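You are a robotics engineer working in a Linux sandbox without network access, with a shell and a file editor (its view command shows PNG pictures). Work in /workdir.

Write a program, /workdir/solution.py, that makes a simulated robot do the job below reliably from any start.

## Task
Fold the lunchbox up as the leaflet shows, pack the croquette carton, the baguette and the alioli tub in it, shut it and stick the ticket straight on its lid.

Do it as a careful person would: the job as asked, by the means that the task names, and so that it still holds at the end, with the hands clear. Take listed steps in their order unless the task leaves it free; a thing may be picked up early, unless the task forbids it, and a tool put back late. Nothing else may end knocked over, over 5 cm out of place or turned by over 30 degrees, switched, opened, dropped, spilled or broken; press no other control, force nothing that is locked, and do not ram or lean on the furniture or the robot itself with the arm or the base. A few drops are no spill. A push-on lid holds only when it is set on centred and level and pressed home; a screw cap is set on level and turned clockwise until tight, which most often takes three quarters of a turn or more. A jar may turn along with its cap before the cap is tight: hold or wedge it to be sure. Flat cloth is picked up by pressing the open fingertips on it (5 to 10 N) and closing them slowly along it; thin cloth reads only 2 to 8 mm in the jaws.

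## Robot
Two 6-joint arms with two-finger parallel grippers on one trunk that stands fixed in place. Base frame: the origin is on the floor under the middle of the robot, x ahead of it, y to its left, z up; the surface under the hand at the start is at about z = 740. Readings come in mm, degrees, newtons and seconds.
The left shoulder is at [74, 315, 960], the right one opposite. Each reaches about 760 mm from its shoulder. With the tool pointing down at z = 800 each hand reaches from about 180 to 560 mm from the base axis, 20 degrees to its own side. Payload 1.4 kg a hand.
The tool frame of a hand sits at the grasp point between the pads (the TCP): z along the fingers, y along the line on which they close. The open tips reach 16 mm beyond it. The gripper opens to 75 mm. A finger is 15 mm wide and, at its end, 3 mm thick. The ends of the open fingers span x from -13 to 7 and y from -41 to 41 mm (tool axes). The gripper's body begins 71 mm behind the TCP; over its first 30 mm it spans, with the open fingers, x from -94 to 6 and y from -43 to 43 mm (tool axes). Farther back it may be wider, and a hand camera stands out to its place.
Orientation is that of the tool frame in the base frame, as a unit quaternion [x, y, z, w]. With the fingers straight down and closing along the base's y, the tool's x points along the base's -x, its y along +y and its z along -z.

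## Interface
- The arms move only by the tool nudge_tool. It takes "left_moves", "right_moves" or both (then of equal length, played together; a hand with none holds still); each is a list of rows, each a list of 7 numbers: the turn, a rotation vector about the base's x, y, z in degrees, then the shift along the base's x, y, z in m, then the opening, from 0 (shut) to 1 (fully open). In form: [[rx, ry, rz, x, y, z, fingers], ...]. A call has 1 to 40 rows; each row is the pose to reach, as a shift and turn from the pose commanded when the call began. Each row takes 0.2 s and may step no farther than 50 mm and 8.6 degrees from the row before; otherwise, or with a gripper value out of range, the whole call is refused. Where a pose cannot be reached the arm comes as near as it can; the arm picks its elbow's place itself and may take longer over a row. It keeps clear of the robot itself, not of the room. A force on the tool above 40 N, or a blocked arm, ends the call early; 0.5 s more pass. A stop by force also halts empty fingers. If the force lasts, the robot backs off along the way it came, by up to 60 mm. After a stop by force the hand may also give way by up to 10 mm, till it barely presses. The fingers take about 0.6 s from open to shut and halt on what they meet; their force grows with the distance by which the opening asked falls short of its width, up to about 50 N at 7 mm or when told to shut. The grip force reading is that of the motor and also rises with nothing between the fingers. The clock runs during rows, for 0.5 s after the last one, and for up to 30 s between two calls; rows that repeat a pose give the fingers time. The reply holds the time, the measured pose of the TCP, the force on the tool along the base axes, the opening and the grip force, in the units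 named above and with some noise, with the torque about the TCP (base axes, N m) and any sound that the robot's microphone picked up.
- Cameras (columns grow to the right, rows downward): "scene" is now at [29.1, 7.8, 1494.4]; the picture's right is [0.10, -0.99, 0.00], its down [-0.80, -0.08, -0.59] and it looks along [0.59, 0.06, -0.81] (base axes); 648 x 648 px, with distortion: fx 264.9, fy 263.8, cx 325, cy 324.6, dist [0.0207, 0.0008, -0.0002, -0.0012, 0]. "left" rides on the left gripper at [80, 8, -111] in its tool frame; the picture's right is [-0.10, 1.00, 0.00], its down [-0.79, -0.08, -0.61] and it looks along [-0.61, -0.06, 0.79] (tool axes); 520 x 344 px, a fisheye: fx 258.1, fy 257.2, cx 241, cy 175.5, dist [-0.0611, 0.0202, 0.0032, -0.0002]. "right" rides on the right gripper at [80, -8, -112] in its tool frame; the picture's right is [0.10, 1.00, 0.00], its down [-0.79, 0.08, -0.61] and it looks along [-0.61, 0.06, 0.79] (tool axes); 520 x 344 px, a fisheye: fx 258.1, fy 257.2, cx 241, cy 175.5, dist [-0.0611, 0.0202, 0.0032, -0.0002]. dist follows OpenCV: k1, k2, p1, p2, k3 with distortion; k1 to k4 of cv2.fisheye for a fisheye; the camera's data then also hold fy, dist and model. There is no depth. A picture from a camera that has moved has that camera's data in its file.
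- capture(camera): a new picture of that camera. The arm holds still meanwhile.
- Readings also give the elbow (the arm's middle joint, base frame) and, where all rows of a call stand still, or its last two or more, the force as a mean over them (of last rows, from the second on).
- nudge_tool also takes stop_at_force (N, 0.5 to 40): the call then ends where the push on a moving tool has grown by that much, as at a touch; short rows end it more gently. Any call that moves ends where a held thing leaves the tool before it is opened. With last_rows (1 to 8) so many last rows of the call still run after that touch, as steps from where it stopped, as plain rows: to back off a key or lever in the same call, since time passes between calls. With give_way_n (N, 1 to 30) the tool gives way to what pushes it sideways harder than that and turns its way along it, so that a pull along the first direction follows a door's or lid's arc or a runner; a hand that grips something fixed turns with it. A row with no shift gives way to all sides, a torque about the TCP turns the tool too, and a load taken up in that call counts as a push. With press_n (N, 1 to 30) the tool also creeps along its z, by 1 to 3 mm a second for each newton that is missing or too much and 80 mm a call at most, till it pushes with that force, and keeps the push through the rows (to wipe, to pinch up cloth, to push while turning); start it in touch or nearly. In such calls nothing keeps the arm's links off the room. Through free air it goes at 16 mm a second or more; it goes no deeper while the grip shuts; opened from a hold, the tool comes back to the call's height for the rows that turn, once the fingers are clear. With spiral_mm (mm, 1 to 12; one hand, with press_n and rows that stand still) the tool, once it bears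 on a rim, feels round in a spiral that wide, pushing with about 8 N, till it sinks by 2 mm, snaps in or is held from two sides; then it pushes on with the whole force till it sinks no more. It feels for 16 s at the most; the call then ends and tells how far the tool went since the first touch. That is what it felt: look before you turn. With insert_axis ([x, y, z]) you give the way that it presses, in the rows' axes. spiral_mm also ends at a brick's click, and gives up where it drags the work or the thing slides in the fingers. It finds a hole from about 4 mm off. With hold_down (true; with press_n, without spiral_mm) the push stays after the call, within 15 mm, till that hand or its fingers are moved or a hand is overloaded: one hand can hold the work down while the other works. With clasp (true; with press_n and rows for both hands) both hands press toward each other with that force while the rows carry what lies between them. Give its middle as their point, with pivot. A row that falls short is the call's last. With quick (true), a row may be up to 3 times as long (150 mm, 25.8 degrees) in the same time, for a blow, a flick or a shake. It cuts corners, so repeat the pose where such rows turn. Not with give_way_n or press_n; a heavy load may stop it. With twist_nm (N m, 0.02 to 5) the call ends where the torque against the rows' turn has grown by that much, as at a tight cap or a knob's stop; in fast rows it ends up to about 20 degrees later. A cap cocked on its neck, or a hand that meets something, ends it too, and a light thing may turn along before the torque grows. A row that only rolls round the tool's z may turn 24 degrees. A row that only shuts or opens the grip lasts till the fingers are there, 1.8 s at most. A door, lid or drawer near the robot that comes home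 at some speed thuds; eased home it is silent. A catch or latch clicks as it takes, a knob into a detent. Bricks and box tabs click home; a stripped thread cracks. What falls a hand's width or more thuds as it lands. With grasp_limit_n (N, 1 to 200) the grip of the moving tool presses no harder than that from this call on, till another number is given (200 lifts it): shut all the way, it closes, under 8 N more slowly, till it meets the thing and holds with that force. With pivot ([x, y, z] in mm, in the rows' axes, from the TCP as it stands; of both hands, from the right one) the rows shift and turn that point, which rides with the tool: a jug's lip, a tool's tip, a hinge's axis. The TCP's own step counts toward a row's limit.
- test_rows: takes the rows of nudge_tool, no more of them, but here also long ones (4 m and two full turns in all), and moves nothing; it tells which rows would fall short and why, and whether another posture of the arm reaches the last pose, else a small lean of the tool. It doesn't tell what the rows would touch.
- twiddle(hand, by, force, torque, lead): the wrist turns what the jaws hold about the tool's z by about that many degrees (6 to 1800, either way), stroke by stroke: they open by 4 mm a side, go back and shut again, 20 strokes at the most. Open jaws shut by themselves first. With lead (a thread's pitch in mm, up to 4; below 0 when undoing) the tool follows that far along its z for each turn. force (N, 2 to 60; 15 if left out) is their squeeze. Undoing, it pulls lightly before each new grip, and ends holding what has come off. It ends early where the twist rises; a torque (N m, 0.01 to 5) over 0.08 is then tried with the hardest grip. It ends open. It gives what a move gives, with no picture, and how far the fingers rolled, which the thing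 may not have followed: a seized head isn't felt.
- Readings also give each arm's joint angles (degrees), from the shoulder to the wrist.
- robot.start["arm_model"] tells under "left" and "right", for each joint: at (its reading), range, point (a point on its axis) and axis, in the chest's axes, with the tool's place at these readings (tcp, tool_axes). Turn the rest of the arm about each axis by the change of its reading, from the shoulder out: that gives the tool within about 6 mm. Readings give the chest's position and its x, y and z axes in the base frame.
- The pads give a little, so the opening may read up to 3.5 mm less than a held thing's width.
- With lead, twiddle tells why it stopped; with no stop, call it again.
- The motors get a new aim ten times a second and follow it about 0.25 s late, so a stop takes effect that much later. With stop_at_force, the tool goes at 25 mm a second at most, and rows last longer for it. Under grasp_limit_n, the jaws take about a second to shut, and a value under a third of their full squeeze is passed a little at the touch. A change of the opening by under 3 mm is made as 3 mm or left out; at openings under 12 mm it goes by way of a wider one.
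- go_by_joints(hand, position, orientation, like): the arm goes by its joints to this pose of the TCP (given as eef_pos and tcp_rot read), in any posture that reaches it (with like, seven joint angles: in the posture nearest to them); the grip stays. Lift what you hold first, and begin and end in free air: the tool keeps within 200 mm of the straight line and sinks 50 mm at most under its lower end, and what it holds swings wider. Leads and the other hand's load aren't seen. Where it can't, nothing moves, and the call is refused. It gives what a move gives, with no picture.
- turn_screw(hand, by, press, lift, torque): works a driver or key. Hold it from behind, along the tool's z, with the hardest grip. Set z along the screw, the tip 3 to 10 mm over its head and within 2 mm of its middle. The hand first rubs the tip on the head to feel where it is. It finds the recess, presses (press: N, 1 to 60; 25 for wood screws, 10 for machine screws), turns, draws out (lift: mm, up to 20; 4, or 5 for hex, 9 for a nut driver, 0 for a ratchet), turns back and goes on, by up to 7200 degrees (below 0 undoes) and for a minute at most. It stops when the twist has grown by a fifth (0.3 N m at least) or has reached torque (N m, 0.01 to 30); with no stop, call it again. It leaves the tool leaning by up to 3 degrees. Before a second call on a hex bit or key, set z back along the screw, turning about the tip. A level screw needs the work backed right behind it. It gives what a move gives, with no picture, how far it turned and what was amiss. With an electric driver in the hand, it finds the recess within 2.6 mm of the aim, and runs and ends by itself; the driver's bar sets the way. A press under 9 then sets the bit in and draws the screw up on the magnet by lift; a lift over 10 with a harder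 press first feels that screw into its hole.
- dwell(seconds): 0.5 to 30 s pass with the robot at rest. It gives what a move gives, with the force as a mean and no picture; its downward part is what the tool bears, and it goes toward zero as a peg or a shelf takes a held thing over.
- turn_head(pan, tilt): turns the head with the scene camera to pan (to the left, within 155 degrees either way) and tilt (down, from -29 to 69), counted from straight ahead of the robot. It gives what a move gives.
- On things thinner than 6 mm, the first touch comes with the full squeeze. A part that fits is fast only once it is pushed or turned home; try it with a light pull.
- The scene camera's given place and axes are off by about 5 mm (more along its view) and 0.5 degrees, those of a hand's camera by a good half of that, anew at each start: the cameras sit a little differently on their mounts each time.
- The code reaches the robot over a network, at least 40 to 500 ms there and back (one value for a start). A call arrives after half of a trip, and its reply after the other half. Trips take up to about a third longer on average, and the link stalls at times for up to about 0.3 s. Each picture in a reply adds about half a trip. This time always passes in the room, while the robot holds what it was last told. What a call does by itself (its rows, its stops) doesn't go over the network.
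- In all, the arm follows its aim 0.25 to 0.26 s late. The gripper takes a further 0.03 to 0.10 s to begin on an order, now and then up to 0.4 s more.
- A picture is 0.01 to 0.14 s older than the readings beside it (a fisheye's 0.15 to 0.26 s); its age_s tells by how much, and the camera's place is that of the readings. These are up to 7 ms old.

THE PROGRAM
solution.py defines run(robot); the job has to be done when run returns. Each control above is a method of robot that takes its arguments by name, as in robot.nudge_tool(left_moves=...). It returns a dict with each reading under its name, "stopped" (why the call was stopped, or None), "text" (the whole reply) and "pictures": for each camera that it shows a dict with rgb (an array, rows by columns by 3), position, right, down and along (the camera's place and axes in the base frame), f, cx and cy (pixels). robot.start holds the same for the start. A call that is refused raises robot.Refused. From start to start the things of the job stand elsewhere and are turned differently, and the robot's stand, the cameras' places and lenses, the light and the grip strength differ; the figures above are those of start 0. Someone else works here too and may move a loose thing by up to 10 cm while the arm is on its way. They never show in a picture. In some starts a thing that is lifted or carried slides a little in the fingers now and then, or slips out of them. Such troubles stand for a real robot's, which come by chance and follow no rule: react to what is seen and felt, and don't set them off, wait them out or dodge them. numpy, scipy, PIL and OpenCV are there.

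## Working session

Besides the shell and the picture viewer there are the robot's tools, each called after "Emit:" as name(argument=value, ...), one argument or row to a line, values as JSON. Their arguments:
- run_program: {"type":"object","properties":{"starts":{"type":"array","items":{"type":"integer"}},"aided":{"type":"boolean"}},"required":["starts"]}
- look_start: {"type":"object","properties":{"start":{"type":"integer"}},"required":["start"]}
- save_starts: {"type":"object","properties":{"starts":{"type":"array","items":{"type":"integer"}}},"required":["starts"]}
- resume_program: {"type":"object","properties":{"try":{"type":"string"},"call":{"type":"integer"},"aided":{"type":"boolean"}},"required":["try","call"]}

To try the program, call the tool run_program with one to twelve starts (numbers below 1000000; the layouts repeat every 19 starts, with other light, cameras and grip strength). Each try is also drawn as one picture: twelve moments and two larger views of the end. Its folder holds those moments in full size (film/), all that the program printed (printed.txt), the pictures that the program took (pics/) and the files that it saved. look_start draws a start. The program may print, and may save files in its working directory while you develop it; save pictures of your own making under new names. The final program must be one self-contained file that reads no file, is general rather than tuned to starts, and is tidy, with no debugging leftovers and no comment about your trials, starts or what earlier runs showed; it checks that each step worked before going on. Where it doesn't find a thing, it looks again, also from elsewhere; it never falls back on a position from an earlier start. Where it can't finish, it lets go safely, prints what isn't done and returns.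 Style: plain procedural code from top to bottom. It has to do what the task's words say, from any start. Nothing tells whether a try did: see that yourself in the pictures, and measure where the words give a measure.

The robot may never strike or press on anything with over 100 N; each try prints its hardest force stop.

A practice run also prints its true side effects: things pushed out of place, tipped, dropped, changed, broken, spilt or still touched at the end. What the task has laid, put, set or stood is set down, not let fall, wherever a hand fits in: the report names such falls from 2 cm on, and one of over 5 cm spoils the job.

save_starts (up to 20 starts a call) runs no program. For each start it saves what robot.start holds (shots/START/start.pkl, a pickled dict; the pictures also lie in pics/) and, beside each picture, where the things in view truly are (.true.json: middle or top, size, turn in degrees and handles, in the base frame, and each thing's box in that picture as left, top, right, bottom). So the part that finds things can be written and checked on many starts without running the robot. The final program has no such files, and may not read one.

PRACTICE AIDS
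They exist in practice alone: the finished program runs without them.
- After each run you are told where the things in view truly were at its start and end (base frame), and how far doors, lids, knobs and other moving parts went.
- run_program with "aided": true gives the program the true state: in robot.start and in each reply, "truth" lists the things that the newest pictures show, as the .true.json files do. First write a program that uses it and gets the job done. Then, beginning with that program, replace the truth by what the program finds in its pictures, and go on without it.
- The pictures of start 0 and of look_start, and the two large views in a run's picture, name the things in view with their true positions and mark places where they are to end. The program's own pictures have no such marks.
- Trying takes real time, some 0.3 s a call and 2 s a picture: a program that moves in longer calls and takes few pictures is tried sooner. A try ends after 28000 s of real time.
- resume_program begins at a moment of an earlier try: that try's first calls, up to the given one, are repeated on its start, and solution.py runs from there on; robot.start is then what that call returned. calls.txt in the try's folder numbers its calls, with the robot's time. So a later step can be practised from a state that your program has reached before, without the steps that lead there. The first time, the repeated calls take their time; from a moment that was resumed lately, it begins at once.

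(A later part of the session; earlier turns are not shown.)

```bash
cd /workdir && cat dev.py mk.py tmp/lg.py tmp/ed.py; ls runs | tail -20; ls data
```

```text
# ================================================================ DEV
import pickle, base64, time, traceback, copy
np.set_printoptions(precision=1, suppress=True, linewidth=220)
A=np.array
SHORT={'right front ear':'right front ear','left front ear':'left front ear','right back ear':'right back ear','left back ear':'left back ear','front wall':'front','back wall':'back','right outer wall':'right outer','left outer wall':'left outer','right wall top':'right top','left wall top':'left top','right inner wall':'right inner','left inner wall':'left inner','lid':'lid','tuck flap':'tuck','right lid wing':'right wing','left lid wing':'left wing'}
PIV={'lunchbox front wall':(-61.5,0),'lunchbox back wall':(61.5,0),'lunchbox left outer wall':(0,103.2),'lunchbox right outer wall':(0,-103.2)}
D=dict(views=[],events=[]); LOG=[]
def log(*a):
    LOG.append(' '.join(map(str,a)))
def brief(a): return ' '.join(f"{''.join(w[0] for w in k.split()).upper() if ' ' in k else k}={v:.0f}" for k,v in sorted(a.items()) if abs(v)>1.5 and not (abs(v-90)<2.5 and ('ear' in k or S['folds'].get('left inner',0)>80 and k not in('lid','tuck') and 'wing' not in k)))
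def true_box(T):
    if 'lunchbox' not in T: return None
    b=T['lunchbox']; yaw=wrapped(b['yaw']+90,180)
    k=cos(b['tilt']); P=A([(0,0)]+[PIV[n] for n in PIV if n in T],float); P[:,0]=61.5+(P[:,0]-61.5)*k
    Q=A([b['centre'][:2]]+[T[n]['pivot'][:2] for n in PIV if n in T],float)
    p,q=P-P.mean(0),Q-Q.mean(0); z=((p[:,0]-1j*p[:,1])*(q[:,0]+1j*q[:,1])).sum()+3000*np.exp(1j*np.radians(yaw))
    yaw=np.degrees(np.angle(z)); return np.r_[Q.mean(0)-turned(yaw)[:2,:2]@P.mean(0),yaw]
def gauged(x):
    a,b=S.get('gauge',(np.zeros(3),np.zeros(3)))
    return np.r_[b[:2]+turned(b[2]-a[2])[:2,:2]@(x[:2]-a[:2]),x[2]+b[2]-a[2]]
def true_state(T):
    f={SHORT[t['name'][9:]]:t['now'] for t in T.values() if 'now' in t}; x=true_box(T); things={}; more={}
    if x is not None: f['base']=float(T['lunchbox']['tilt']); x=gauged(x)
    for n in SIZES:
        if n in T: things[n]=gauged(vec(*T[n]['centre'][:2],T[n]['yaw']+90*(n=='ticket'))); more[n]=(T[n]['centre'][2]-740,T[n]['tilt'])
    return dict(box=x,folds=f,things=things,more=more)
def probe(tag,*args):
    out=['  %-9s #%d t%.0f'%(tag,S['calls'],S['last']['time'])]
    for h in args:
        if isinstance(h,str) and h in HANDS:
            p,R=tip_pose(h); g,Rg=goal_pose(h); B=turned(S['box'][2])
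            out+=[h[0],in_box(p).round().astype(int),'e',(p-g)@B,'r%.0f'%norm(rotvec(R@Rg.T)),'F',(A(S['last'][h+'_contact_force'])@B).round().astype(int),'g',gap_of(h)]
        else: out.append(h)
    if S['last'].get('truth') and 'gauge' in S:
        if tag.endswith('!'):
            e=dict(kind='probe',args=(tag,),before=state(),first=len(D['views']),step=S.get('step')); [snap(c) for c in ('scene',)+HANDS]; e.update(last=len(D['views']),truth=true_state(S['T']),after=e['before']); D['events'].append(e)
        t=true_state({**{t['name']:t for t in S['last']['truth']},**S['T']}); out+=['|','' if t['box'] is None else t['box']-S['box'],brief(t['folds'])]
    log(*out)
class Counting:
    def __init__(s,r): s.r=r; s.start=r.start; s.Refused=r.Refused
    def __getattr__(s,n):
        f=getattr(s.r,n)
        def g(**k):
            S['calls']+=1; r=f(**k)
            if n=='capture': S['T'].update({t['name']:t for t in r.get('truth') or []})
            else:
                S['T']={}
                for l in r['text'].split('\n'):
                    if l.startswith(('heard','stopped')) or 'out of reach' in l: log('    >> #%d'%S['calls'],l[:90])
            return r
        return g
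_snap=snap
def snap(camera):
    v=_snap(camera)
    pic={k:v[k] for k in ('position','right','down','along','f','fy','cx','cy','dist','model')}; pic['rgb']=cv2.imencode('.png',v['rgb'],[cv2.IMWRITE_PNG_COMPRESSION,1])[1]
    D['views'].append(dict(camera=camera,pic=pic,q={h:S[h]['q'] for h in HANDS},gaps={h:gap_of(h) for h in HANDS},call=S['calls']))
    return v
def state(): return copy.deepcopy({k:v for k,v in S.items() if k not in('robot','last','T')})
def recorded(kind,real,cheat):
    def f(*args,**kw):
        if S.get('inside'): return real(*args,**kw)
        e=dict(kind=kind,args=args,before=state(),first=len(D['views']),step=S.get('step')); D['events'].append(e); S['inside']=1; t0=time.process_time(); r=None
        try:
            if kind in CHEAT or real is None:
                take(S['robot'].dwell(seconds=0.5))
                for c in ('scene',)+HANDS: snap(c)
                return cheat(true_state(S['T']),*args)
            r=real(*args,**kw); return r
        finally:
            S['inside']=0; t=true_state(S['T']); e.update(last=len(D['views']),truth=t,after=state())
            if kind in('look','survey'):
                log(' ',kind,'e%d #%d'%(len(D['events'])-1,S['calls']),S['box'],'moved',S['box']-e['before']['box'],brief(S['folds']),*(['| ERR',S['box']-t['box'],' '.join('%s%+.0f'%(k,fold(k)-v) for k,v in t['folds'].items() if abs(fold(k)-v)>3)] if kind not in CHEAT and t['box'] is not None else []),'%.1fs'%(time.process_time()-t0))
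            else:
                log(' ',kind,*args,'e%d #%d'%(len(D['events'])-1,S['calls']),r,*['%s%s'%(n[:3],p.round().astype(int))+('' if n not in t['things'] else ' err%s z%.0f t%.0f'%(np.r_[(p-t['things'][n])[:2],wrapped(p[2]-t['things'][n][2],180)*(n!='alioli tub')],*t['more'][n])) for n,p in S['things'].items() if n!='feeder' and (not args or n in args)])
            if kind=='look' and S['packed']: log('     in box',*['%s%s y%.0f z%.0f t%.0f'%(n[:3],in_box(above(p,0))[:2].round(),wrapped(p[2]-S['box'][2]-90*(n!='ticket'),180),*t['more'][n]) for n,p in t['things'].items() if norm(in_box(above(p,0)))<130])
    return f
def cheat_look(t):
    if t['box'] is not None: S['box']=t['box']
    S['folds'].update(t['folds'])
def cheat_things(t,*a):
    S['things'].update(t['things']); p=S['things']['ticket']; S['things']['feeder']=p+43*vec(cos(p[2]),sin(p[2]),0)
look=recorded('look',globals().get('look'),cheat_look); survey=recorded('survey',globals().get('survey'),cheat_look)
_things=recorded('things',globals().get('find_things'),cheat_things); spot=recorded('spot',globals().get('spot'),cheat_things)
def find_things():
    park(*HANDS); _things()
_scene=calibrate_scene
def calibrate_scene():
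    _scene(); t=true_box(S['T'])
    if t is not None: S['gauge']=(t,S['box'])
    log('  scene',S['box'],t,S['scene']['calibration'])
STEPS[0]=(STEPS[0][0],calibrate_scene,*STEPS[0][2:])
_setup=setup
def setup(robot):
    if STATE: S.update(pickle.loads(base64.b64decode(STATE))); S.update(robot=Counting(robot),last=robot.start,T={})
    else:
        _setup(Counting(robot)); S.update(calls=0,T={},key=str(A(S['left']['at']).round(1).tolist())+str(round(robot.start['pictures']['left']['f'],1)))
        for h,c in zip(HANDS,CALS.get(S['key'],())): S[h].update(calibration=A(c),calibrated=True)
_perform=perform; _print=print
def print(*a):
    log('!!',*a); _print('#%d'%S['calls'],*a); S['troubles']=S.get('troubles',0)+1
    if S['troubles']>MAXTROUBLE: raise SystemError('enough')
def perform(*step):
    i=[s[0] for s in STEPS].index(step[0])
    if i<FIRST: return True
    S['step']=i; S['troubles']=0; pickle.dump(state(),open('ckpt_%d.pkl'%i,'wb'))
    if i>LAST: raise SystemError('last step')
    log('=====',i,step[0],'#%d'%S['calls'],'t%.0f'%S['last']['time']); return _perform(*step)
_run=run
def run(robot):
    try: _run(robot)
    except SystemError as e: _print('END',e,S['step'])
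    except Exception: log(traceback.format_exc()); _print(traceback.format_exc()[-400:])
    finally:
        open('log.txt','w').write('\n'.join(LOG)+'\n'); pickle.dump(D,open('data.pkl','wb'))
import sys,glob,base64,pickle,argparse,re
p=argparse.ArgumentParser(); p.add_argument('--first',type=int,default=0); p.add_argument('--last',type=int,default=99); p.add_argument('--run'); p.add_argument('--cheat',default=''); p.add_argument('--trouble',type=int,default=99); p.add_argument('--final',action='store_true')
p.add_argument('--extra'); p.add_argument('--cached',action='store_true'); a=p.parse_args(); state=''; cals={}
if a.cached:
    import os,numpy as np
    if os.path.exists('data/calcache.pkl'): cals=pickle.load(open('data/calcache.pkl','rb'))
    for f in glob.glob('runs/*/ckpt_3.pkl'):
        c=pickle.load(open(f,'rb'))
        if 'left' not in c or 'calibrated' not in c['left']: continue
        k=c.get('key') or str(np.array(c['left']['at']).round(1).tolist())+str(round(next(v for v in pickle.load(open(f.replace('ckpt_3','data'),'rb'))['views'] if v['camera']=='left')['pic']['f'],1))
        cals[k]=[c[h]['calibration'].round(3).tolist() for h in ('left','right')]
    pickle.dump(cals,open('data/calcache.pkl','wb'))
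s=''.join(open(f).read() for f in sorted(glob.glob('src/*.py')))
if a.final: s=''.join(l for l in s.splitlines(True) if not l.lstrip().startswith('probe('))
else:
    if a.first:
        b=open('runs/%s/ckpt_%d.pkl'%(a.run,a.first),'rb').read(); state=base64.b64encode(b).decode(); print('resume',a.run,'call',pickle.loads(b)['calls'])
    s+=f'\nCALS={cals}\nFIRST,LAST,MAXTROUBLE,CHEAT,STATE={a.first},{a.last},{a.trouble},{a.cheat.split(",")},"{state}"\n'+open('dev.py').read()
s+=open(a.extra).read() if a.extra else ''
compile(s,'s','exec'); open('solution.py','w').write(s)
# usage: lg.py RUNGLOB steps(comma) [maxlines] [regex]
import sys,re,glob
steps=[int(s) for s in sys.argv[2].split(',')] if sys.argv[2]!='-' else range(99); mx=int(sys.argv[3]) if len(sys.argv)>3 else 40; rx=sys.argv[4] if len(sys.argv)>4 else ''
for f in sorted(glob.glob('runs/%s/log.txt'%sys.argv[1])):
    print('##',f.split('/')[1]); step=-1; old={}; n=0
    for l in open(f):
        l=l.rstrip()
        if l.startswith('====='): step=int(l.split()[1]); n=0; 
        if rx and not re.search(rx,l) and not l.startswith('!!'): continue
        if step not in steps: continue
        new={k:int(v) for k,v in re.findall(r'(\w+)=(-?\d+)',l)}
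        l=re.sub(r' ?\w+=-?\d+','',l); ch=[]
        for k,v in new.items():
            if abs(old.get(k,999)-v)>2: ch.append('%s%d'%(k,v)); old[k]=v
        if new:
            for k in list(old):
                if k not in new: ch.append(k+'.'); del old[k]
        l=re.sub(r' \d+\.\ds$','',l); l=re.sub(r'(#\d+) t\d+',r'\1',l)
        l=re.sub(r'\[([-\d. ]+)\]',lambda m:'['+','.join('%d'%round(float(x)) for x in m.group(1).split())+']',l)
        l=l.replace('moved [0,0,0]','').replace('| [0,0,0]','|').replace(' e [','e[').replace(' F [','F[')
        n+=1
        if n<=mx: print(re.sub(' +',' ',l).strip(),*ch)
import re,glob
def sub(name,new):
    for f in glob.glob('/workdir/src/*.py'):
        s=open(f).read(); m=re.search(r'^def %s\(.*?(?=^\S|\Z)'%name,s,re.S|re.M)
        if m:
            s=s[:m.start()]+(new.strip('\n')+'\n\n\n' if new.strip() else '')+s[m.end():]; open(f,'w').write(s.rstrip('\n')+'\n'); return
    raise SystemExit('no def '+name)
def rep(old,new,count=1):
    hits=[f for f in glob.glob('/workdir/src/*.py')+['/workdir/dev.py'] if old in open(f).read()]
    n=sum(open(f).read().count(old) for f in hits)
    if n!=count: raise SystemExit('%d hits for %r'%(n,old))
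    for f in hits: s=open(f).read(); open(f,'w').write(s.replace(old,new))
069_start5
069_start6
070_start10
071_start10
072_start0
072_start1
072_start13
072_start16
072_start2
072_start5
073_start1
073_start2
073_start5
074_start0
074_start13
074_start16
074_start5
075_start5
076_start5
077_start5
c1.pkl
calcache.pkl
cals.pkl
ticket_reach.pkl
tour0.pkl
tour1.pkl
tour5.pkl
tour6.pkl
```

```bash
cd /workdir && cat tmp/mock.py | head -60; python3 mk.py --cheat look,survey,things,spot && timeout 500 python3 tmp/mock.py 9 2>&1 | tail -8; python3 mk.py --cheat look,survey,things,spot --trouble 0 --first 10 --run 074_start5 --last 13
```

```text
import pickle,numpy as np
K={}; exec(open('tmp/v1/core.py').read(),K)
class Mock:
    class Refused(Exception): pass
    def __init__(s,n):
        s.start=pickle.load(open(f'shots/{n}/start.pkl','rb'))
        import json,glob
        d={}
        for f in glob.glob(f'shots/{n}/pics/*.true.json'):
            T=json.load(open(f)); T=T if isinstance(T,list) else T['things']; d.update({t['name']:t for t in T})
        s.start['truth']=list(d.values())
        K['setup'](s); s.q={h:K['S'][h]['q'].copy() for h in K['HANDS']}; s.g={h:1 for h in s.q}; s.t=0
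    def reply(s):
        r={k:v for k,v in s.start.items() if k not in('pictures','arm_model')}; r.update(time=s.t,text='',stopped=None)
        for h,q in s.q.items():
            r[h+'_joint angles']=[q[0],q[1],0,*q[2:]]; r[h+'_eef_pos']=list(K['chain'](h,q)[0]); r[h+'_finger_gap']=max(2.1,75*s.g[h])
        return r
    def nudge_tool(s,**k):
        for h in s.q:
            if h+'_moves' in k:
                p,R=K['chain'](h,s.q[h])[:2]; n=len(k[h+'_moves'])
                for r in k[h+'_moves']:
                    s.q[h]=K['solve'](h,p+1000*np.array(r[3:6]),K['rot'](r[:3])@R,s.q[h],K['chain'])[0]; s.g[h]=r[6]
        s.t+=0.2*n+0.8; return s.reply()
    def dwell(s,**k): return s.reply()
    def go_by_joints(s,**k): return s.reply()
    def capture(s,camera): return dict(pictures={camera:s.start['pictures'][camera]},text='',truth=s.start['truth'])
if __name__=='__main__':
    import sys,os; G={}; exec(compile(open('solution.py').read(),'solution.py','exec'),G)
    G['require']=lambda *a:None
    for n in sys.argv[1:]:
        m=Mock(int(n)); os.makedirs('tmp/mk',exist_ok=True); os.chdir('tmp/mk')
        G['STEPS'][:]=[(t,f,a,(lambda c:lambda *a:c.append(1) or len(c)>1)([])) for t,f,a,d in G['STEPS']]
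        G['run'](m); print(n,m.t); os.chdir('../..')
#467 crease the front wall: a place is out of reach
#578 close the right side: a place is out of reach
#595 close the left side: a place is out of reach
#760 fold the lid's flaps: a place is out of reach
#802 shut the lid: a place is out of reach
9 1038.2000000000005
resume 074_start5 call 202
```

Emit:
resume_program(
  try="074_start5",
  call=202,
  aided=true,
)

```text
start 5: the program ran to its end; ended at 414 s after 127 calls; force stops 0; side effects: menu box left back ear is still touched; menu box left front ear is still touched; picture: runs/078_start5/film.png
truly, at the start (base frame, mm): lunchbox middle [352.0, 15.0, 741.0], turned -94.0 degrees; croquette carton middle [649.0, 225.0, 756.0], turned -86.0 degrees; lunchbox inside top [356.0, 14.0, 743.0], turned -94.0 degrees; baguette middle [661.0, 354.0, 755.0], turned 151.0 degrees; alioli tub middle [465.0, 390.0, 762.0], turned 42.0 degrees; ticket middle [598.0, -298.0, 815.0], turned -98.0 degrees; lunchbox left inner wall middle [365.0, 218.0, 741.0], turned to 0.0 degrees (shut 90.0, open 0.0); lunchbox right front ear middle [252.0, -107.0, 741.0], turned to -0.0 degrees (shut 90.0, open 0.0); lunchbox left wall top middle [363.0, 184.0, 741.0], turned to 0.0 degrees (shut 90.0, open 0.0); lunchbox left outer wall middle [361.0, 149.0, 741.0], turned to 0.0 degrees (shut 90.0, open 0.0); lunchbox front wall middle [260.0, 21.0, 741.0], turned to 0.0 degrees (shut 90.0, open 0.0); lunchbox right outer wall middle [343.0, -120.0, 741.0], turned to 0.0 degrees (shut 90.0, open 0.0); lunchbox right wall top middle [341.0, -155.0, 741.0], turned to 0.0 degrees (shut 90.0, open 0.0); lunchbox left back ear middle [452.0, 136.0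, 741.0], turned to 0.0 degrees (shut 90.0, open 0.0); lunchbox left front ear middle [269.0, 148.0, 741.0], turned to -0.0 degrees (shut 90.0, open 0.0); lunchbox right inner wall middle [339.0, -189.0, 741.0], turned to 0.0 degrees (shut 90.0, open 0.0)
truly, at the end (base frame, mm): lunchbox middle [394.0, 0.0, 742.0], turned -90.0 degrees; croquette carton middle [649.0, 225.0, 756.0], turned -86.0 degrees; lunchbox inside top [398.0, 0.0, 743.0], turned -90.0 degrees; baguette middle [661.0, 354.0, 755.0], turned 151.0 degrees; alioli tub middle [465.0, 390.0, 762.0], turned 42.0 degrees; ticket middle [598.0, -298.0, 815.0], turned -98.0 degrees; lunchbox left back ear middle [429.0, 101.0, 773.0], turned to 89.4 degrees (shut 90.0, open 0.0); lunchbox left outer wall middle [394.0, 131.0, 758.0], turned to 31.1 degrees (shut 90.0, open 0.0); lunchbox left front ear middle [360.0, 101.0, 772.0], turned to 88.7 degrees (shut 90.0, open 0.0); lunchbox left wall top middle [394.0, 160.0, 776.0], turned to 5.4 degrees (shut 90.0, open 0.0); lunchbox right inner wall middle [395.0, -115.0, 807.0], turned to 76.7 degrees (shut 90.0, open 0.0); lunchbox left inner wall middle [394.0, 176.0, 806.0], turned to 28.8 degrees (shut 90.0, open 0.0); lunchbox right wall top middle [395.0, -144.0, 794.0], turned to 33.8 degrees (shut 90.0, open 0.0); lunchbox right front ear middle [360.0, -101.0, 772.0], turned to 86.5 degrees (shut 90.0, open 0.0); lunchbox right lid wing middle [460.0, -115.0, 866.0], turned to 0.0 degrees (shut 90.0, open 0.0); lunchbox right outer wall middle [395.0, -123.0, 766.0], turned to 50.2 degrees (shut 90.0, open 0.0)
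truly, parts that move: lunchbox left inner wall turns from 90 (shut) to 0 (open) degrees: 0 at the start, 0 to 48.6 on the way, 28.8 at the end; lunchbox right front ear turns from 90 (shut) to 0 (open) degrees: -0 at the start, -0 to 90 on the way, 86.5 at the end; lunchbox left wall top turns from 90 (shut) to 0 (open) degrees: 0 at the start, 0 to 12.2 on the way, 5.4 at the end; lunchbox left outer wall turns from 90 (shut) to 0 (open) degrees: 0 at the start, 0 to 70.9 on the way, 31.1 at the end; lunchbox front wall turns from 90 (shut) to 0 (open) degrees: 0 at the start, 0 to 89.1 on the way, 89.1 at the end; lunchbox right outer wall turns from 90 (shut) to 0 (open) degrees: 0 at the start, 0 to 90.5 on the way, 50.2 at the end; lunchbox right wall top turns from 90 (shut) to 0 (open) degrees: 0 at the start, 0 to 61.2 on the way, 33.8 at the end; lunchbox left back ear turns from 90 (shut) to 0 (open) degrees: 0 at the start, 0 to 89.8 on the way, 89.4 at the end
#329 close the right side: it did not take
END enough 12
```

```bash
cd /workdir && python3 tmp/lg.py '078*' 10,11,12 50
```

```text
## 078_start5
===== 10 crease the left side #202
edge #210 l [-3,192,6]e[1,-3,2] r1F[-3,9,2] g 75.0 | back35 front71 LFE86 RFE86
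lifted #211 l [-3,138,73]e[1,-30,12] r7F[0,1,-1] g 74.7 | LI46 LT4
up #213 l [-1,93,108]e[2,-10,2] r3F[-4,3,0] g 74.7 | LI49 LO49 LT12
up #214 l [-2,52,113]e[2,-9,3] r2F[-4,4,0] g 74.7 | LO71
look e0 #219 [374,0,0] LI29 LO38 LT6
===== 11 crease the right side #219
look e1 #226 [375,0,0] LO32
anchored #227 l [16,57,2]e[-4,2,-2] r1F[0,0,17] g 9.6 |
edge #235 r [-3,-190,5]e[1,5,1] r1F[-2,-8,0] g 75.0 | LI.
lifted #236 r [-2,-143,71]e[2,25,10] r6F[-1,-3,1] g 74.7 | RI61 RT19 LT.
up #238 r [-2,-92,107]e[2,11,1] r3F[-3,-3,-1] g 74.7 | LT6 RI50 RO47 RT12
up #239 r [-2,-53,113]e[2,8,3] r2F[-4,-4,-1] g 74.7 | RO68
look e2 #244 [375,0,0] LI29 RI31 RO38 RT6
===== 12 close the right side #244
look e3 #251 [375,0,0] RO30
gripped #258 r [71,-99,44]e[-1,0,-1] r0F[-2,0,1] g 2.1 | [-1,-1,0] front. LFE. LO.
raised #259 r [27,-101,32]e[-5,-2,-3] r1F[-1,-1,8] g 2.1 | [-2,-3,0] back88 LT.
look e4 #264 [374,-2,0] moved [-1,-2,0] front71 LFE86 LO31 LT6
tight #275 l [28,101,14]e[2,1,3] r0F[-2,0,9] g 2.1 | RO24 back. front. LFE.
carried #276 l [25,100,15]e[-1,1,3] r0F[-3,0,13] g 2.1 r [30,-101,33]e[-2,-2,-2] r0F[-3,-1,2] g 2.1 | [-2,-3,1]
look e5 #281 [399,-3,1] moved [-2,-3,1] back88 front89 RO30
roll 20 #293 r [14,-141,87]e[0,0,-1] r1F[-1,-1,0] g 0.0 | RI41 RO52 RT9 RFE. back. front.
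roll 28 #296 r [14,-114,99]e[0,0,2] r1F[-2,-2,-1] g 0.0 | RO68
roll 40 #299 r [14,-94,92]e[0,1,-4] r1F[-2,-3,2] g 19.8 | RI46 RO86 LI.
roll 65 #301 r [13,-97,86]e[-1,-4,1] r0F[-1,-3,2] g 44.7 | RI52 RO90 RT13
roll 90 #303 r [13,-99,66]e[-1,-5,-5] r1F[0,-1,3] g 59.7 | RI86 RT19
roll 115 #305 r [10,-90,54]e[-4,2,0] r1F[0,1,2] g 53.7 | LI29 RI105 RO79
roll 140 #307 r [14,-90,38]e[0,1,-2] r1F[1,1,4] g 38.1 | RI125 RO88 RT15
roll 150 #309 r [15,-89,33]e[1,2,4] r1F[1,1,2] g 35.1 | RI131
roll 158 #311 r [17,-91,18]e[3,1,0] r1F[0,3,2] g 32.1 | RI138
squeezed #312 r [18,-99,17]e[4,1,2] r1F[1,1,1] g 8.1 | [1,0,0] RI122 RT57
pressed #314 r [14,-99,12]e[0,1,-2] r0F[1,0,14] g 9.0 | [1,0,0] RT60
pressed #315 r [11,-100,7]e[-3,-1,-8] r0F[2,1,17] g 9.0 | [1,0,0] RI118
look e6 #321 [399,-3,0] moved [0,-1,0] back88 front89 RFE87 RI77 RO52 RT34
tip press #324 r [-22,-103,56]e[-10,-3,-12] r3F[1,2,25] g 0.0 | RI85 back. front.
look e7 #329 [399,-4,0] back88 front89 RI77
!! close the right side: it did not take
```

```bash
cd /workdir && python3 tmp/lg.py '074_start1[36]' 12,13 50 'roll|squeez|press|>>|=====' ; python3 tmp/lg.py '073_start1' 12 50 'roll|squeez|press|>>|====='
```

```text
## 074_start13
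===== 12 close the right side #434
roll 20 #482 r [14,-147,86]e[0,0,-1] r0F[0,-2,-1] g 0.0 | RI5 RO50 RT38
roll 28 #485 r [13,-118,98]e[-1,1,0] r1F[1,-1,-1] g 0.0 | RO68
roll 40 #488 r [16,-95,96]e[2,-1,1] r1F[-1,-2,0] g 19.9 | [1,0,0] RO87
roll 65 #490 r [12,-99,84]e[-2,-6,-1] r1F[-1,-2,2] g 44.9 | [1,0,0] RI9 RO90 RT54
roll 90 #492 r [11,-97,68]e[-3,-2,-3] r1F[1,0,4] g 59.7 | [1,0,0] LFE88 RT82
roll 115 #494 r [11,-92,54]e[-2,0,-1] r1F[0,0,5] g 53.8 | [1,0,0] RI14 RT99
roll 140 #496 r [16,-89,42]e[2,2,1] r1F[1,0,4] g 37.8 | [1,0,0] back88 RI32
roll 150 #498 r [16,-90,32]e[2,1,3] r1F[1,1,3] g 35.1 | [1,0,0] RI45
roll 158 #500 r [14,-93,16]e[0,-2,-3] r1F[0,2,2] g 32.4 | [1,0,0] RI59
squeezed #501 r [16,-101,16]e[2,-1,1] r1F[0,0,3] g 8.6 | [2,2,0] RI105 RT76 LFE.
pressed #503 r [12,-100,12]e[-2,0,-3] r0F[2,0,12] g 9.4 | [2,2,0] RI102
>> #504 heard: click, click
pressed #504 r [10,-101,8]e[-4,-1,-6] r1F[0,1,16] g 9.4 | [2,2,0] RT81
tip press #516 r [-22,-101,57]e[-10,-1,-11] r2F[1,0,25] g 0.0 | RI86 RT95
===== 13 close the left side #521
>> #532 stopped in row 1 (left hand): the force on the tool passed its limit at 48 N (the readings
!! close the left side: a hand was stopped on its way
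>> #550 stopped in row 8 (left hand): the force on the tool passed its limit at 52 N (the readings
!! close the left side: a hand was stopped on its way
>> #570 stopped in row 1 (left hand): the force on the tool passed its limit at 52 N (the readings
!! close the left side: a hand was stopped on its way
## 074_start16
===== 12 close the right side #402
roll 20 #451 r [13,-146,86]e[-1,-2,-1] r3F[0,-1,0] g 0.0 | [1,0,0] base3 LI3 LO25 LT30 RI6 RO46 RT38
roll 28 #454 r [13,-115,97]e[-2,2,-1] r3F[0,-3,-1] g 0.0 | [1,0,1] RO69
roll 40 #457 r [17,-92,95]e[3,3,0] r3F[-1,-1,1] g 19.8 | [2,0,1] RO90
roll 65 #459 r [12,-95,87]e[-2,-2,2] r2F[-1,-3,2] g 44.7 | [2,0,1] RI10 RT58
roll 90 #461 r [13,-98,70]e[-1,-4,0] r1F[-2,-1,9] g 59.7 | [3,1,2] LFE87 RI24 RT71 base.
roll 115 #463 r [12,-85,52]e[-2,8,-2] r3F[1,1,5] g 53.7 | [3,2,2] RI45
roll 140 #465 r [9,-93,36]e[-5,-2,-4] r2F[0,2,4] g 38.1 | [3,2,2] RI79
roll 150 #467 r [11,-94,26]e[-3,-3,-3] r1F[-1,1,4] g 35.2 | [3,1,2] RI89
roll 158 #469 r [15,-92,17]e[1,0,-1] r2F[-1,0,3] g 32.2 | [3,1,2] RI92
squeezed #470 r [15,-98,15]e[2,2,0] r2F[2,1,0] g 8.5 | [3,1,2] RI108
pressed #472 r [9,-98,10]e[-5,2,-4] r2F[0,0,15] g 9.1 | [1,1,1]
pressed #473 r [6,-100,8]e[-8,0,-7] r2F[1,1,21] g 9.1 | [1,1,1]
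>> #485 heard: click, click
tip press #485 r [-23,-101,59]e[-12,-1,-9] r3F[-1,-1,28] g 0.0 | RI98 RT82
===== 13 close the left side #490
roll 20 #511 l [10,144,81]e[-4,0,-7] r3F[1,0,-2] g 0.0 | LI6 LO50 LT41 LFE.
roll 28 #514 l [12,114,97]e[-2,-3,0] r4F[1,2,-1] g 0.0 | LO69
roll 40 #517 l [13,97,93]e[-1,2,-3] r3F[-2,2,0] g 19.8 | LO84 LT45
roll 65 #519 l [12,97,83]e[-2,5,-2] r3F[-1,4,3] g 44.7 | LI9 LO90 LT54
roll 90 #521 l [12,97,68]e[-2,3,-3] r3F[0,2,3] g 59.8 | LT78
roll 115 #523 l [10,90,53]e[-4,-2,-2] r3F[-1,0,4] g 54.0 | LI15 LT98
roll 140 #525 l [16,89,42]e[2,-2,1] r4F[-1,-1,3] g 38.1 | LI32
roll 150 #527 l [18,89,32]e[4,-2,3] r3F[0,-1,4] g 36.1 | LI45
roll 158 #529 l [12,94,15]e[-2,2,-3] r2F[1,-2,2] g 33.4 | front91 LI61
squeezed #530 l [13,99,15]e[-1,0,1] r2F[-2,0,6] g 8.5 | [0,-2,0] LI111 LT69 LO. RO. front.
>> #531 heard: click, click
pressed #532 l [9,98,8]e[-5,-2,-6] r2F[-3,1,21] g 9.4 | [0,-2,0] LI99 LT81
pressed #533 l [4,101,2]e[-10,1,-12] r1F[-2,0,24] g 9.2 | [0,-2,0]
tip press #545 l [-23,97,53]e[-11,-3,-15] r3F[-1,0,29] g 0.0 | LI86 LT94
## 073_start1
===== 12 close the right side #319
roll 20 #386 r [12,-144,87]e[-2,0,-1] r1F[0,-1,0] g 0.0 | LO5 LT23 RI8 RO49 RT40
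roll 28 #389 r [16,-115,99]e[2,2,2] r1F[-2,-1,1] g 0.0 | RO67
roll 40 #392 r [12,-94,95]e[-2,1,-1] r1F[-1,-1,0] g 19.9 | RO82 RT46
roll 65 #394 r [13,-100,81]e[-1,-8,-4] r1F[-2,-3,2] g 44.9 | RI11 RO90 RT55
roll 90 #396 r [13,-99,67]e[-1,-5,-4] r1F[-1,-1,3] g 59.7 | RT81
roll 115 #398 r [9,-86,55]e[-5,6,0] r2F[1,-2,1] g 53.4 | RT98
roll 140 #400 r [16,-90,42]e[2,2,2] r0F[0,2,4] g 37.8 | RI34
roll 150 #402 r [18,-90,33]e[4,2,4] r1F[-1,1,4] g 34.7 | LI2 RI45
roll 158 #404 r [15,-92,18]e[1,0,-1] r0F[1,1,3] g 32.0 | RI59
squeezed #405 r [16,-100,17]e[2,0,3] r1F[0,1,4] g 8.6 | [2,1,0] RI107 RT73
>> #407 heard: click, click
pressed #407 r [13,-101,13]e[-1,-1,-1] r1F[1,-1,15] g 9.4 | [2,1,0] RI100 RT80
pressed #408 r [9,-102,7]e[-5,-2,-7] r1F[2,-1,18] g 9.4 | [2,1,0]
tip press #418 r [-21,-103,59]e[-9,-3,-8] r2F[2,1,27] g 0.0 | RI90 RT91
```

```bash
cd /workdir && ls runs/074_start5 | head -30; cat tmp/x1.py | head -40; python3 tmp/lg.py '07[567]*' 10,11 14; python3 tmp/lg.py '074*' 10,11 14 'lifted|up|look|edge'
```

```text
calls.txt
ckpt_0.pkl
ckpt_1.pkl
ckpt_10.pkl
ckpt_11.pkl
ckpt_12.pkl
ckpt_2.pkl
ckpt_3.pkl
ckpt_4.pkl
ckpt_5.pkl
ckpt_6.pkl
ckpt_7.pkl
ckpt_8.pkl
ckpt_9.pkl
data.pkl
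film
film.png
log.txt
pics
printed.txt
solution.py

def experiment():
    hand='left'; hold_base('right')
    def dump():
        for c in ('scene',)+HANDS: snap(c)
        log('   ',*['%s%s t%s'%(n[9:],t['centre'],t.get('tilt')) for n,t in S['T'].items() if n in('lunchbox','lunchbox left inner wall','lunchbox left outer wall','lunchbox right inner wall')])
    for L,speed,H,N in ((59.2,12,7,2),(59.2,45,10,6),(61.2,120,7,2)):
        def on(*a,**k): return on_side(hand,*a,u=-4,**k)
        w=on(0,0,59.2); inward=along(0,-1,0); log('L',L,'speed',speed,'H',H,'N',N)
        land(hand,w['p']-10*inward,w['R'],75,110); push=H*inward-N*UP
        go(hand, way(force=-(N+1) * UP, rows=2)); probe('table',hand); dump()
        go(hand, way(w["p"], force=push, speed=20), way(force=push, rows=2)); probe('edge',hand); dump()
        go(hand,*[on(a,a,L,h*H/7,speed=speed) for a,h in ((3,7),(9,6))]); probe('up',hand)
        go(hand,way(on(9,9,90)['p']),way(on(0,0,45)['p']+40*UP))
        look()
    raise SystemError('x')
STEPS[10]=('x',experiment,(),lambda:False)
## 075_start5
## 076_start5
## 077_start5
===== 10 x #202
L 59.2 speed 12 H 7 N 2
table #208 l [-5,206,4]e[0,0,0] r0F[-2,0,5] g 74.4 | back35 front71 LFE86 RFE86
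[370.0, 4.0, 741.0] t0 left inner wall[371.0, 208.0, 742.0] tNone left outer wall[371.0, 139.0, 742.0] tNone
edge #212 l [-4,193,5]e[0,-2,2] r1F[0,7,3] g 75.0 |
[370.0, 3.0, 741.0] t0 left inner wall[371.0, 207.0, 742.0] tNone left outer wall[371.0, 138.0, 742.0] tNone
up #216 l [-4,189,33]e[0,-2,0] r1F[-1,5,-2] g 75.0 | LI7 LO5 LT7
look e0 #221 [375,0,0] LI. LO. LT.
L 59.2 speed 45 H 10 N 6
table #228 l [-5,206,4]e[-1,1,0] r0F[0,0,9] g 74.4 |
[370.0, 3.0, 741.0] t0 left inner wall[371.0, 207.0, 742.0] tNone left outer wall[371.0, 138.0, 742.0] tNone
edge #232 l [-5,192,4]e[-1,-3,1] r1F[-2,9,8] g 75.0 |
[370.0, 3.0, 741.0] t0 left inner wall[371.0, 207.0, 742.0] tNone left outer wall[371.0, 138.0, 742.0] tNone
up #236 l [-4,180,36]e[0,-11,2] r2F[-1,6,0] g 75.0 | [1,-8,0] LI9 LO4 LT9
## 074_start0
edge #266 l [-3,192,5]e[1,-3,1] r1F[1,6,0] g 74.9 | back35 front71
lifted! #267 l [0,127,108]e[4,-14,2] r4F[0,0,-2] g 74.6 |
up #272 l [-4,98,107]e[0,-13,1] r4F[-3,2,0] g 74.6 |
up #273 l [0,47,114]e[4,-14,3] r3F[-4,2,0] g 74.6 |
look e23 #278 [373,41,0] LI7 LO38
look e24 #285 [373,40,0] LO.
edge #294 r [-2,-191,6]e[2,4,2] r1F[-3,-8,1] g 74.9 | LI.
lifted! #295 r [3,-123,108]e[7,18,3] r4F[-3,-3,0] g 74.9 | RO2 RT2
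up #300 r [-3,-96,111]e[1,15,4] r4F[-4,-3,0] g 74.9 | RT12
up #301 r [-3,-47,114]e[1,14,2] r4F[-3,-4,-1] g 74.9 | RT.
look e26 #306 [373,41,0] RO38 RT12
## 074_start13
edge #394 l [-6,191,6]e[-2,-4,2] r1F[0,8,3] g 74.9 | back34 front71
lifted! #395 l [0,124,109]e[4,-17,4] r5F[0,-1,-2] g 74.5 |
up #400 l [-5,95,110]e[-1,-16,3] r4F[-4,2,-1] g 74.5 |
up #401 l [-4,46,115]e[0,-16,4] r3F[-4,3,0] g 74.5 |
look e33 #406 [369,0,-1] LO38
look e34 #413 [369,0,-1] LO.
edge #422 r [-4,-194,5]e[0,1,1] r1F[-2,-8,0] g 74.9 |
lifted! #423 r [1,-127,109]e[5,14,3] r4F[-1,0,-2] g 74.9 | RO2 RT2
up #428 r [-6,-106,107]e[-2,4,1] r1F[-3,-4,0] g 74.9 | RI14 RO37 RT50
up #429 r [-6,-56,116]e[-2,6,5] r2F[-3,-4,0] g 74.9 | RI11 RO65
look e36 #434 [369,0,-1] RO38 RT26 RI.
## 074_start16
edge #362 l [-3,197,3]e[1,2,-1] r3F[2,9,10] g 75.0 | back33 front68
lifted! #363 l [-9,127,93]e[-5,-14,-13] r5F[0,0,-2] g 75.0 | LI-2 LT2
up #368 l [-9,105,96]e[-5,-6,-10] r3F[-4,3,0] g 75.0 | LI14 LO34 LT57
up #369 l [-9,53,104]e[-5,-8,-7] r3F[-3,4,0] g 75.0 | LO64
look e32 #374 [403,-10,-5] LI3 LO28 LT30
look e33 #381 [403,-10,-5]
edge #390 r [-10,-193,6]e[-6,2,2] r2F[-2,-8,2] g 75.0 | LI.
lifted! #391 r [-7,-124,103]e[-3,17,-2] r6F[-2,-1,0] g 74.6 | LI3
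up #396 r [-10,-104,105]e[-6,6,-1] r4F[-5,-4,0] g 74.8 | RI15 RO34 RT54 LI.
up #397 r [-10,-53,112]e[-6,9,1] r4F[-2,-3,0] g 74.8 | RO61 RT57
look e35 #402 [403,-10,-5] LI3 RI4 RO27 RT29
## 074_start5
edge #208 l [-5,193,5]e[0,-2,2] r1F[-1,7,2] g 75.0 | back35 front71 LFE86 RFE86
lifted! #209 l [0,123,109]e[4,-19,3] r4F[-1,0,-2] g 74.4 |
up #214 l [-2,95,109]e[2,-16,2] r4F[-3,2,0] g 74.4 |
up #215 l [-4,47,114]e[0,-15,3] r4F[-4,2,-1] g 74.4 |
look e17 #220 [374,0,0] LI7 LO38
look e18 #227 [375,0,0] LO.
edge #236 r [-3,-191,5]e[1,4,1] r1F[0,-8,1] g 75.0 | LI.
lifted! #237 r [0,-124,108]e[4,18,2] r5F[0,0,-1] g 74.7 |
up #242 r [-3,-95,109]e[1,15,3] r4F[-4,-3,0] g 74.7 |
up #243 r [-3,-48,115]e[1,14,4] r3F[-3,-2,0] g 74.7 |
look e20 #248 [374,0,0] RI7 RO38
```

```bash
cd /workdir && grep -n -A16 '^def crease_side' runs/074_start5/solution.py; cat runs/075_start5/log.txt | cut -c1-150 | head -24; cat runs/076_start5/log.txt | cut -c1-150 | head -24
```

```text
1000:def crease_side(hand):
1001-    def on_wall(*place, **options):
1002-        return on_side(hand, *place, u=-4, **options)
1003-
1004-    hold_base(OTHER[hand])
1005-    go(hand, hover(hand, at(-4, SIDE[hand] * 210, 140), held(180), 75))
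1006-    if fold(hand + " outer") < 7:
1007-        find_edge(hand, on_wall(0, 0, 59.2))
1008-        go(hand, *[on_wall(angle, angle, 61.2, push, speed=120) for angle, push in ((3, 7), (9, 6), (17, 4.5), (26, 3.5), (36, 2.5))])
1009-        probe("lifted!", hand)
1010-    get_under_edge(hand, on_wall(6, 4, 61.2, below=15))
1011-    go(hand, *[on_wall(outer, curl, 61.2, push, below=15) for outer, curl, push in ((7, 5, 2), (10, 9, 5), (18, 18, 4.5), (28, 28, 3.5), (38, 36, 2.5), (50, 40, 2))])
1012-    probe("up", hand)
1013-    go(hand, on_wall(64, 42, 45, 2), on_wall(76, 42, 42, 2))
1014-    probe("up", hand)
1015-    go(hand, on_wall(55, 25, 50, speed=100), on_wall(38, 14, 61, speed=100), way(on_wall(38, 14, 61)["p"] + along(0, SIDE[hand] * 10, 50)))
1016-    look()
===== 0 find the lunchbox #0 t0
  scene [356.7  11.3  -3.8] [352.   15.   -3.9] [-0.  -0.1  0.   0.  -0.1 -1.1]
===== 1 calibrate the left arm #2 t4
===== 2 calibrate the right arm #2 t4
===== 3 make room #2 t4
  things e0 #6 None bag[665 351 151] err[0. 0. 0.] z15 t0 cro[653 222 -86] err[0. 0. 0.] z16 t0 ali[469 387  42] err[0. 0. 0.] z22 t0 tic[ 603 -301   
  station   #6 t6 [2.8 0.  0. ] [np.float64(4.8491980485981685), np.float64(9.385993204131125)] | [0. 0. 0.] I=0 O=0 T=0
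  things e1 #10 None bag[665 351 151] err[0. 0. 0.] z15 t0 cro[653 222 -86] err[0. 0. 0.] z16 t0 ali[469 387  42] err[0. 0. 0.] z22 t0 tic[ 603 -301  
===== 4 x #10 t8
  look e2 #15 [356.7  11.3  -3.7] moved [0. 0. 0.] O=0 0.2s
  anchored  #16 t17 r [ 15 -60  -1] e [-5.2 -5.  -5.5] r1 F [ 0  1 22] g 8.7 | [0. 0. 0.] O=-0
N 2 H 7 lean 6 u -4
  table     #23 t26 l [ -4 206   5] e [0.  0.9 1. ] r0 F [0 0 1] g 75.0 | [0. 0. 0.] I=-0 O=-0 T=-0
  edge      #24 t28 l [ -4 193   6] e [-0.2 -2.2  1.7] r1 F [0 9 4] g 75.0 | [ 0.  -0.2  0. ] I=-0 O=0 T=-0
  up        #25 t29 l [ -4 193   6] e [ 0.  -2.2 -4.5] r1 F [ 1  8 -2] g 75.0 | [ 0.  -0.2  0. ] I=-0 O=0 T=-0
  up        #26 t30 l [ -4 192  19] e [ 0.2 -2.  -1.4] r1 F [1 8 0] g 75.0 | [ 0.  -0.2  0. ] I=3 O=3 T=3
  up        #27 t31 l [ -4 189  32] e [-0.  -2.9 -1.7] r1 F [0 7 1] g 75.0 | [ 0.  -0.4  0.1] I=9 O=3 T=9
  look e3 #32 [356.7  11.1  -3.7] moved [ 0.  -0.2  0. ] I=0 O=0 T=-0 0.2s
N 6 H 10 lean 6 u -4
  table     #39 t43 l [ -5 205   5] e [-0.7 -0.1  0.6] r0 F [0 1 8] g 75.0 | [-0.   0.2 -0. ] I=0 O=0 T=-0
  edge      #40 t44 l [ -4 192   5] e [-0.5 -3.1  1.3] r1 F [-1 11  8] g 75.0 | [ 0.  -0.2  0.1] I=0 O=0 T=-0
  up        #41 t46 l [ -4 192   7] e [ 0.4 -3.  -3.2] r1 F [-1 11 -1] g 75.0 | [ 0.  -0.2  0.1] I=0 O=0 T=-0
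  up        #42 t47 l [ -3 191  21] e [ 0.5 -3.5  0.1] r1 F [-1 10  0] g 75.0 | [ 0.  -0.2  0.1] I=7 O=-0 T=7
  up        #43 t48 l [ -3 185  36] e [ 0.7 -6.5  2.7] r1 F [-2  9  1] g 75.0 | [ 0.  -0.2  0.1] I=14 O=-0 T=14
===== 0 find the lunchbox #0 t0
  scene [356.6  11.3  -3.8] [352.   15.   -3.9] [-0.  -0.1  0.   0.  -0.1 -1.1]
===== 1 calibrate the left arm #2 t4
===== 2 calibrate the right arm #2 t4
===== 3 make room #2 t4
  things e0 #6 None bag[665 351 151] err[0. 0. 0.] z15 t0 cro[653 222 -86] err[0. 0. 0.] z16 t0 ali[469 387  42] err[0. 0. 0.] z22 t0 tic[ 603 -301   
  station   #6 t6 [2.8 0.  0. ] [np.float64(4.8491980485981685), np.float64(9.385993204131125)] | [0. 0. 0.] I=0 O=0 T=0
  things e1 #10 None bag[665 351 151] err[0. 0. 0.] z15 t0 cro[653 222 -86] err[0. 0. 0.] z16 t0 ali[469 387  42] err[0. 0. 0.] z22 t0 tic[ 603 -301  
===== 4 x #10 t8
  look e2 #15 [356.6  11.3  -3.7] moved [0. 0. 0.] O=0 0.2s
  anchored  #16 t17 r [ 17 -58   1] e [-3.4 -2.6 -3.4] r1 F [ 1  0 14] g 9.0 | [0. 0. 0.] O=-0
L 61.2 speed 120 H 7 N 2
  edge      #21 t24 l [ -3 193   5] e [ 0.7 -2.3  1.5] r1 F [0 8 5] g 75.0 | [ 0.  -0.6  0.1] I=-0 O=0 T=-0
  up        #22 t26 l [ -3 189  36] e [ 1.1 -4.6  1.5] r1 F [ 0  4 -1] g 75.0 | [ 0.  -0.6  0.1] I=7 O=6 T=8
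  look e3 #27 [356.7  10.5  -3.7] moved [ 0.  -0.8  0. ] I=0 O=0 T=-0 0.2s
L 61.2 speed 45 H 7 N 2
  edge      #33 t37 l [ -4 194   6] e [ 0.3 -1.5  1.6] r1 F [0 7 4] g 75.0 | [ 0.  -0.2 -0. ] I=0 O=0 T=-0
  up        #34 t39 l [ -3 190  35] e [ 0.6 -3.5  0.2] r1 F [ 0  6 -3] g 75.0 | [ 0.  -0.2 -0. ] I=7 O=6 T=7
  look e4 #39 [356.7  10.3  -3.7] moved [ 0.  -0.2 -0. ] I=0 O=0 T=-0 0.2s
L 59.2 speed 120 H 7 N 2
  edge      #44 t49 l [ -3 193   5] e [ 0.7 -1.8  1.4] r1 F [1 8 2] g 75.0 | [0. 0. 0.] I=0 O=0 T=-0
  up        #45 t50 l [ -3 189  35] e [ 1.2 -2.3  0.8] r1 F [-1  6 -1] g 75.0 | [0. 0. 0.] I=7 O=6 T=8
  look e5 #50 [356.7  10.3  -3.7] moved [0. 0. 0.] I=0 O=0 T=-0 0.2s
L 57 speed 45 H 7 N 2
```

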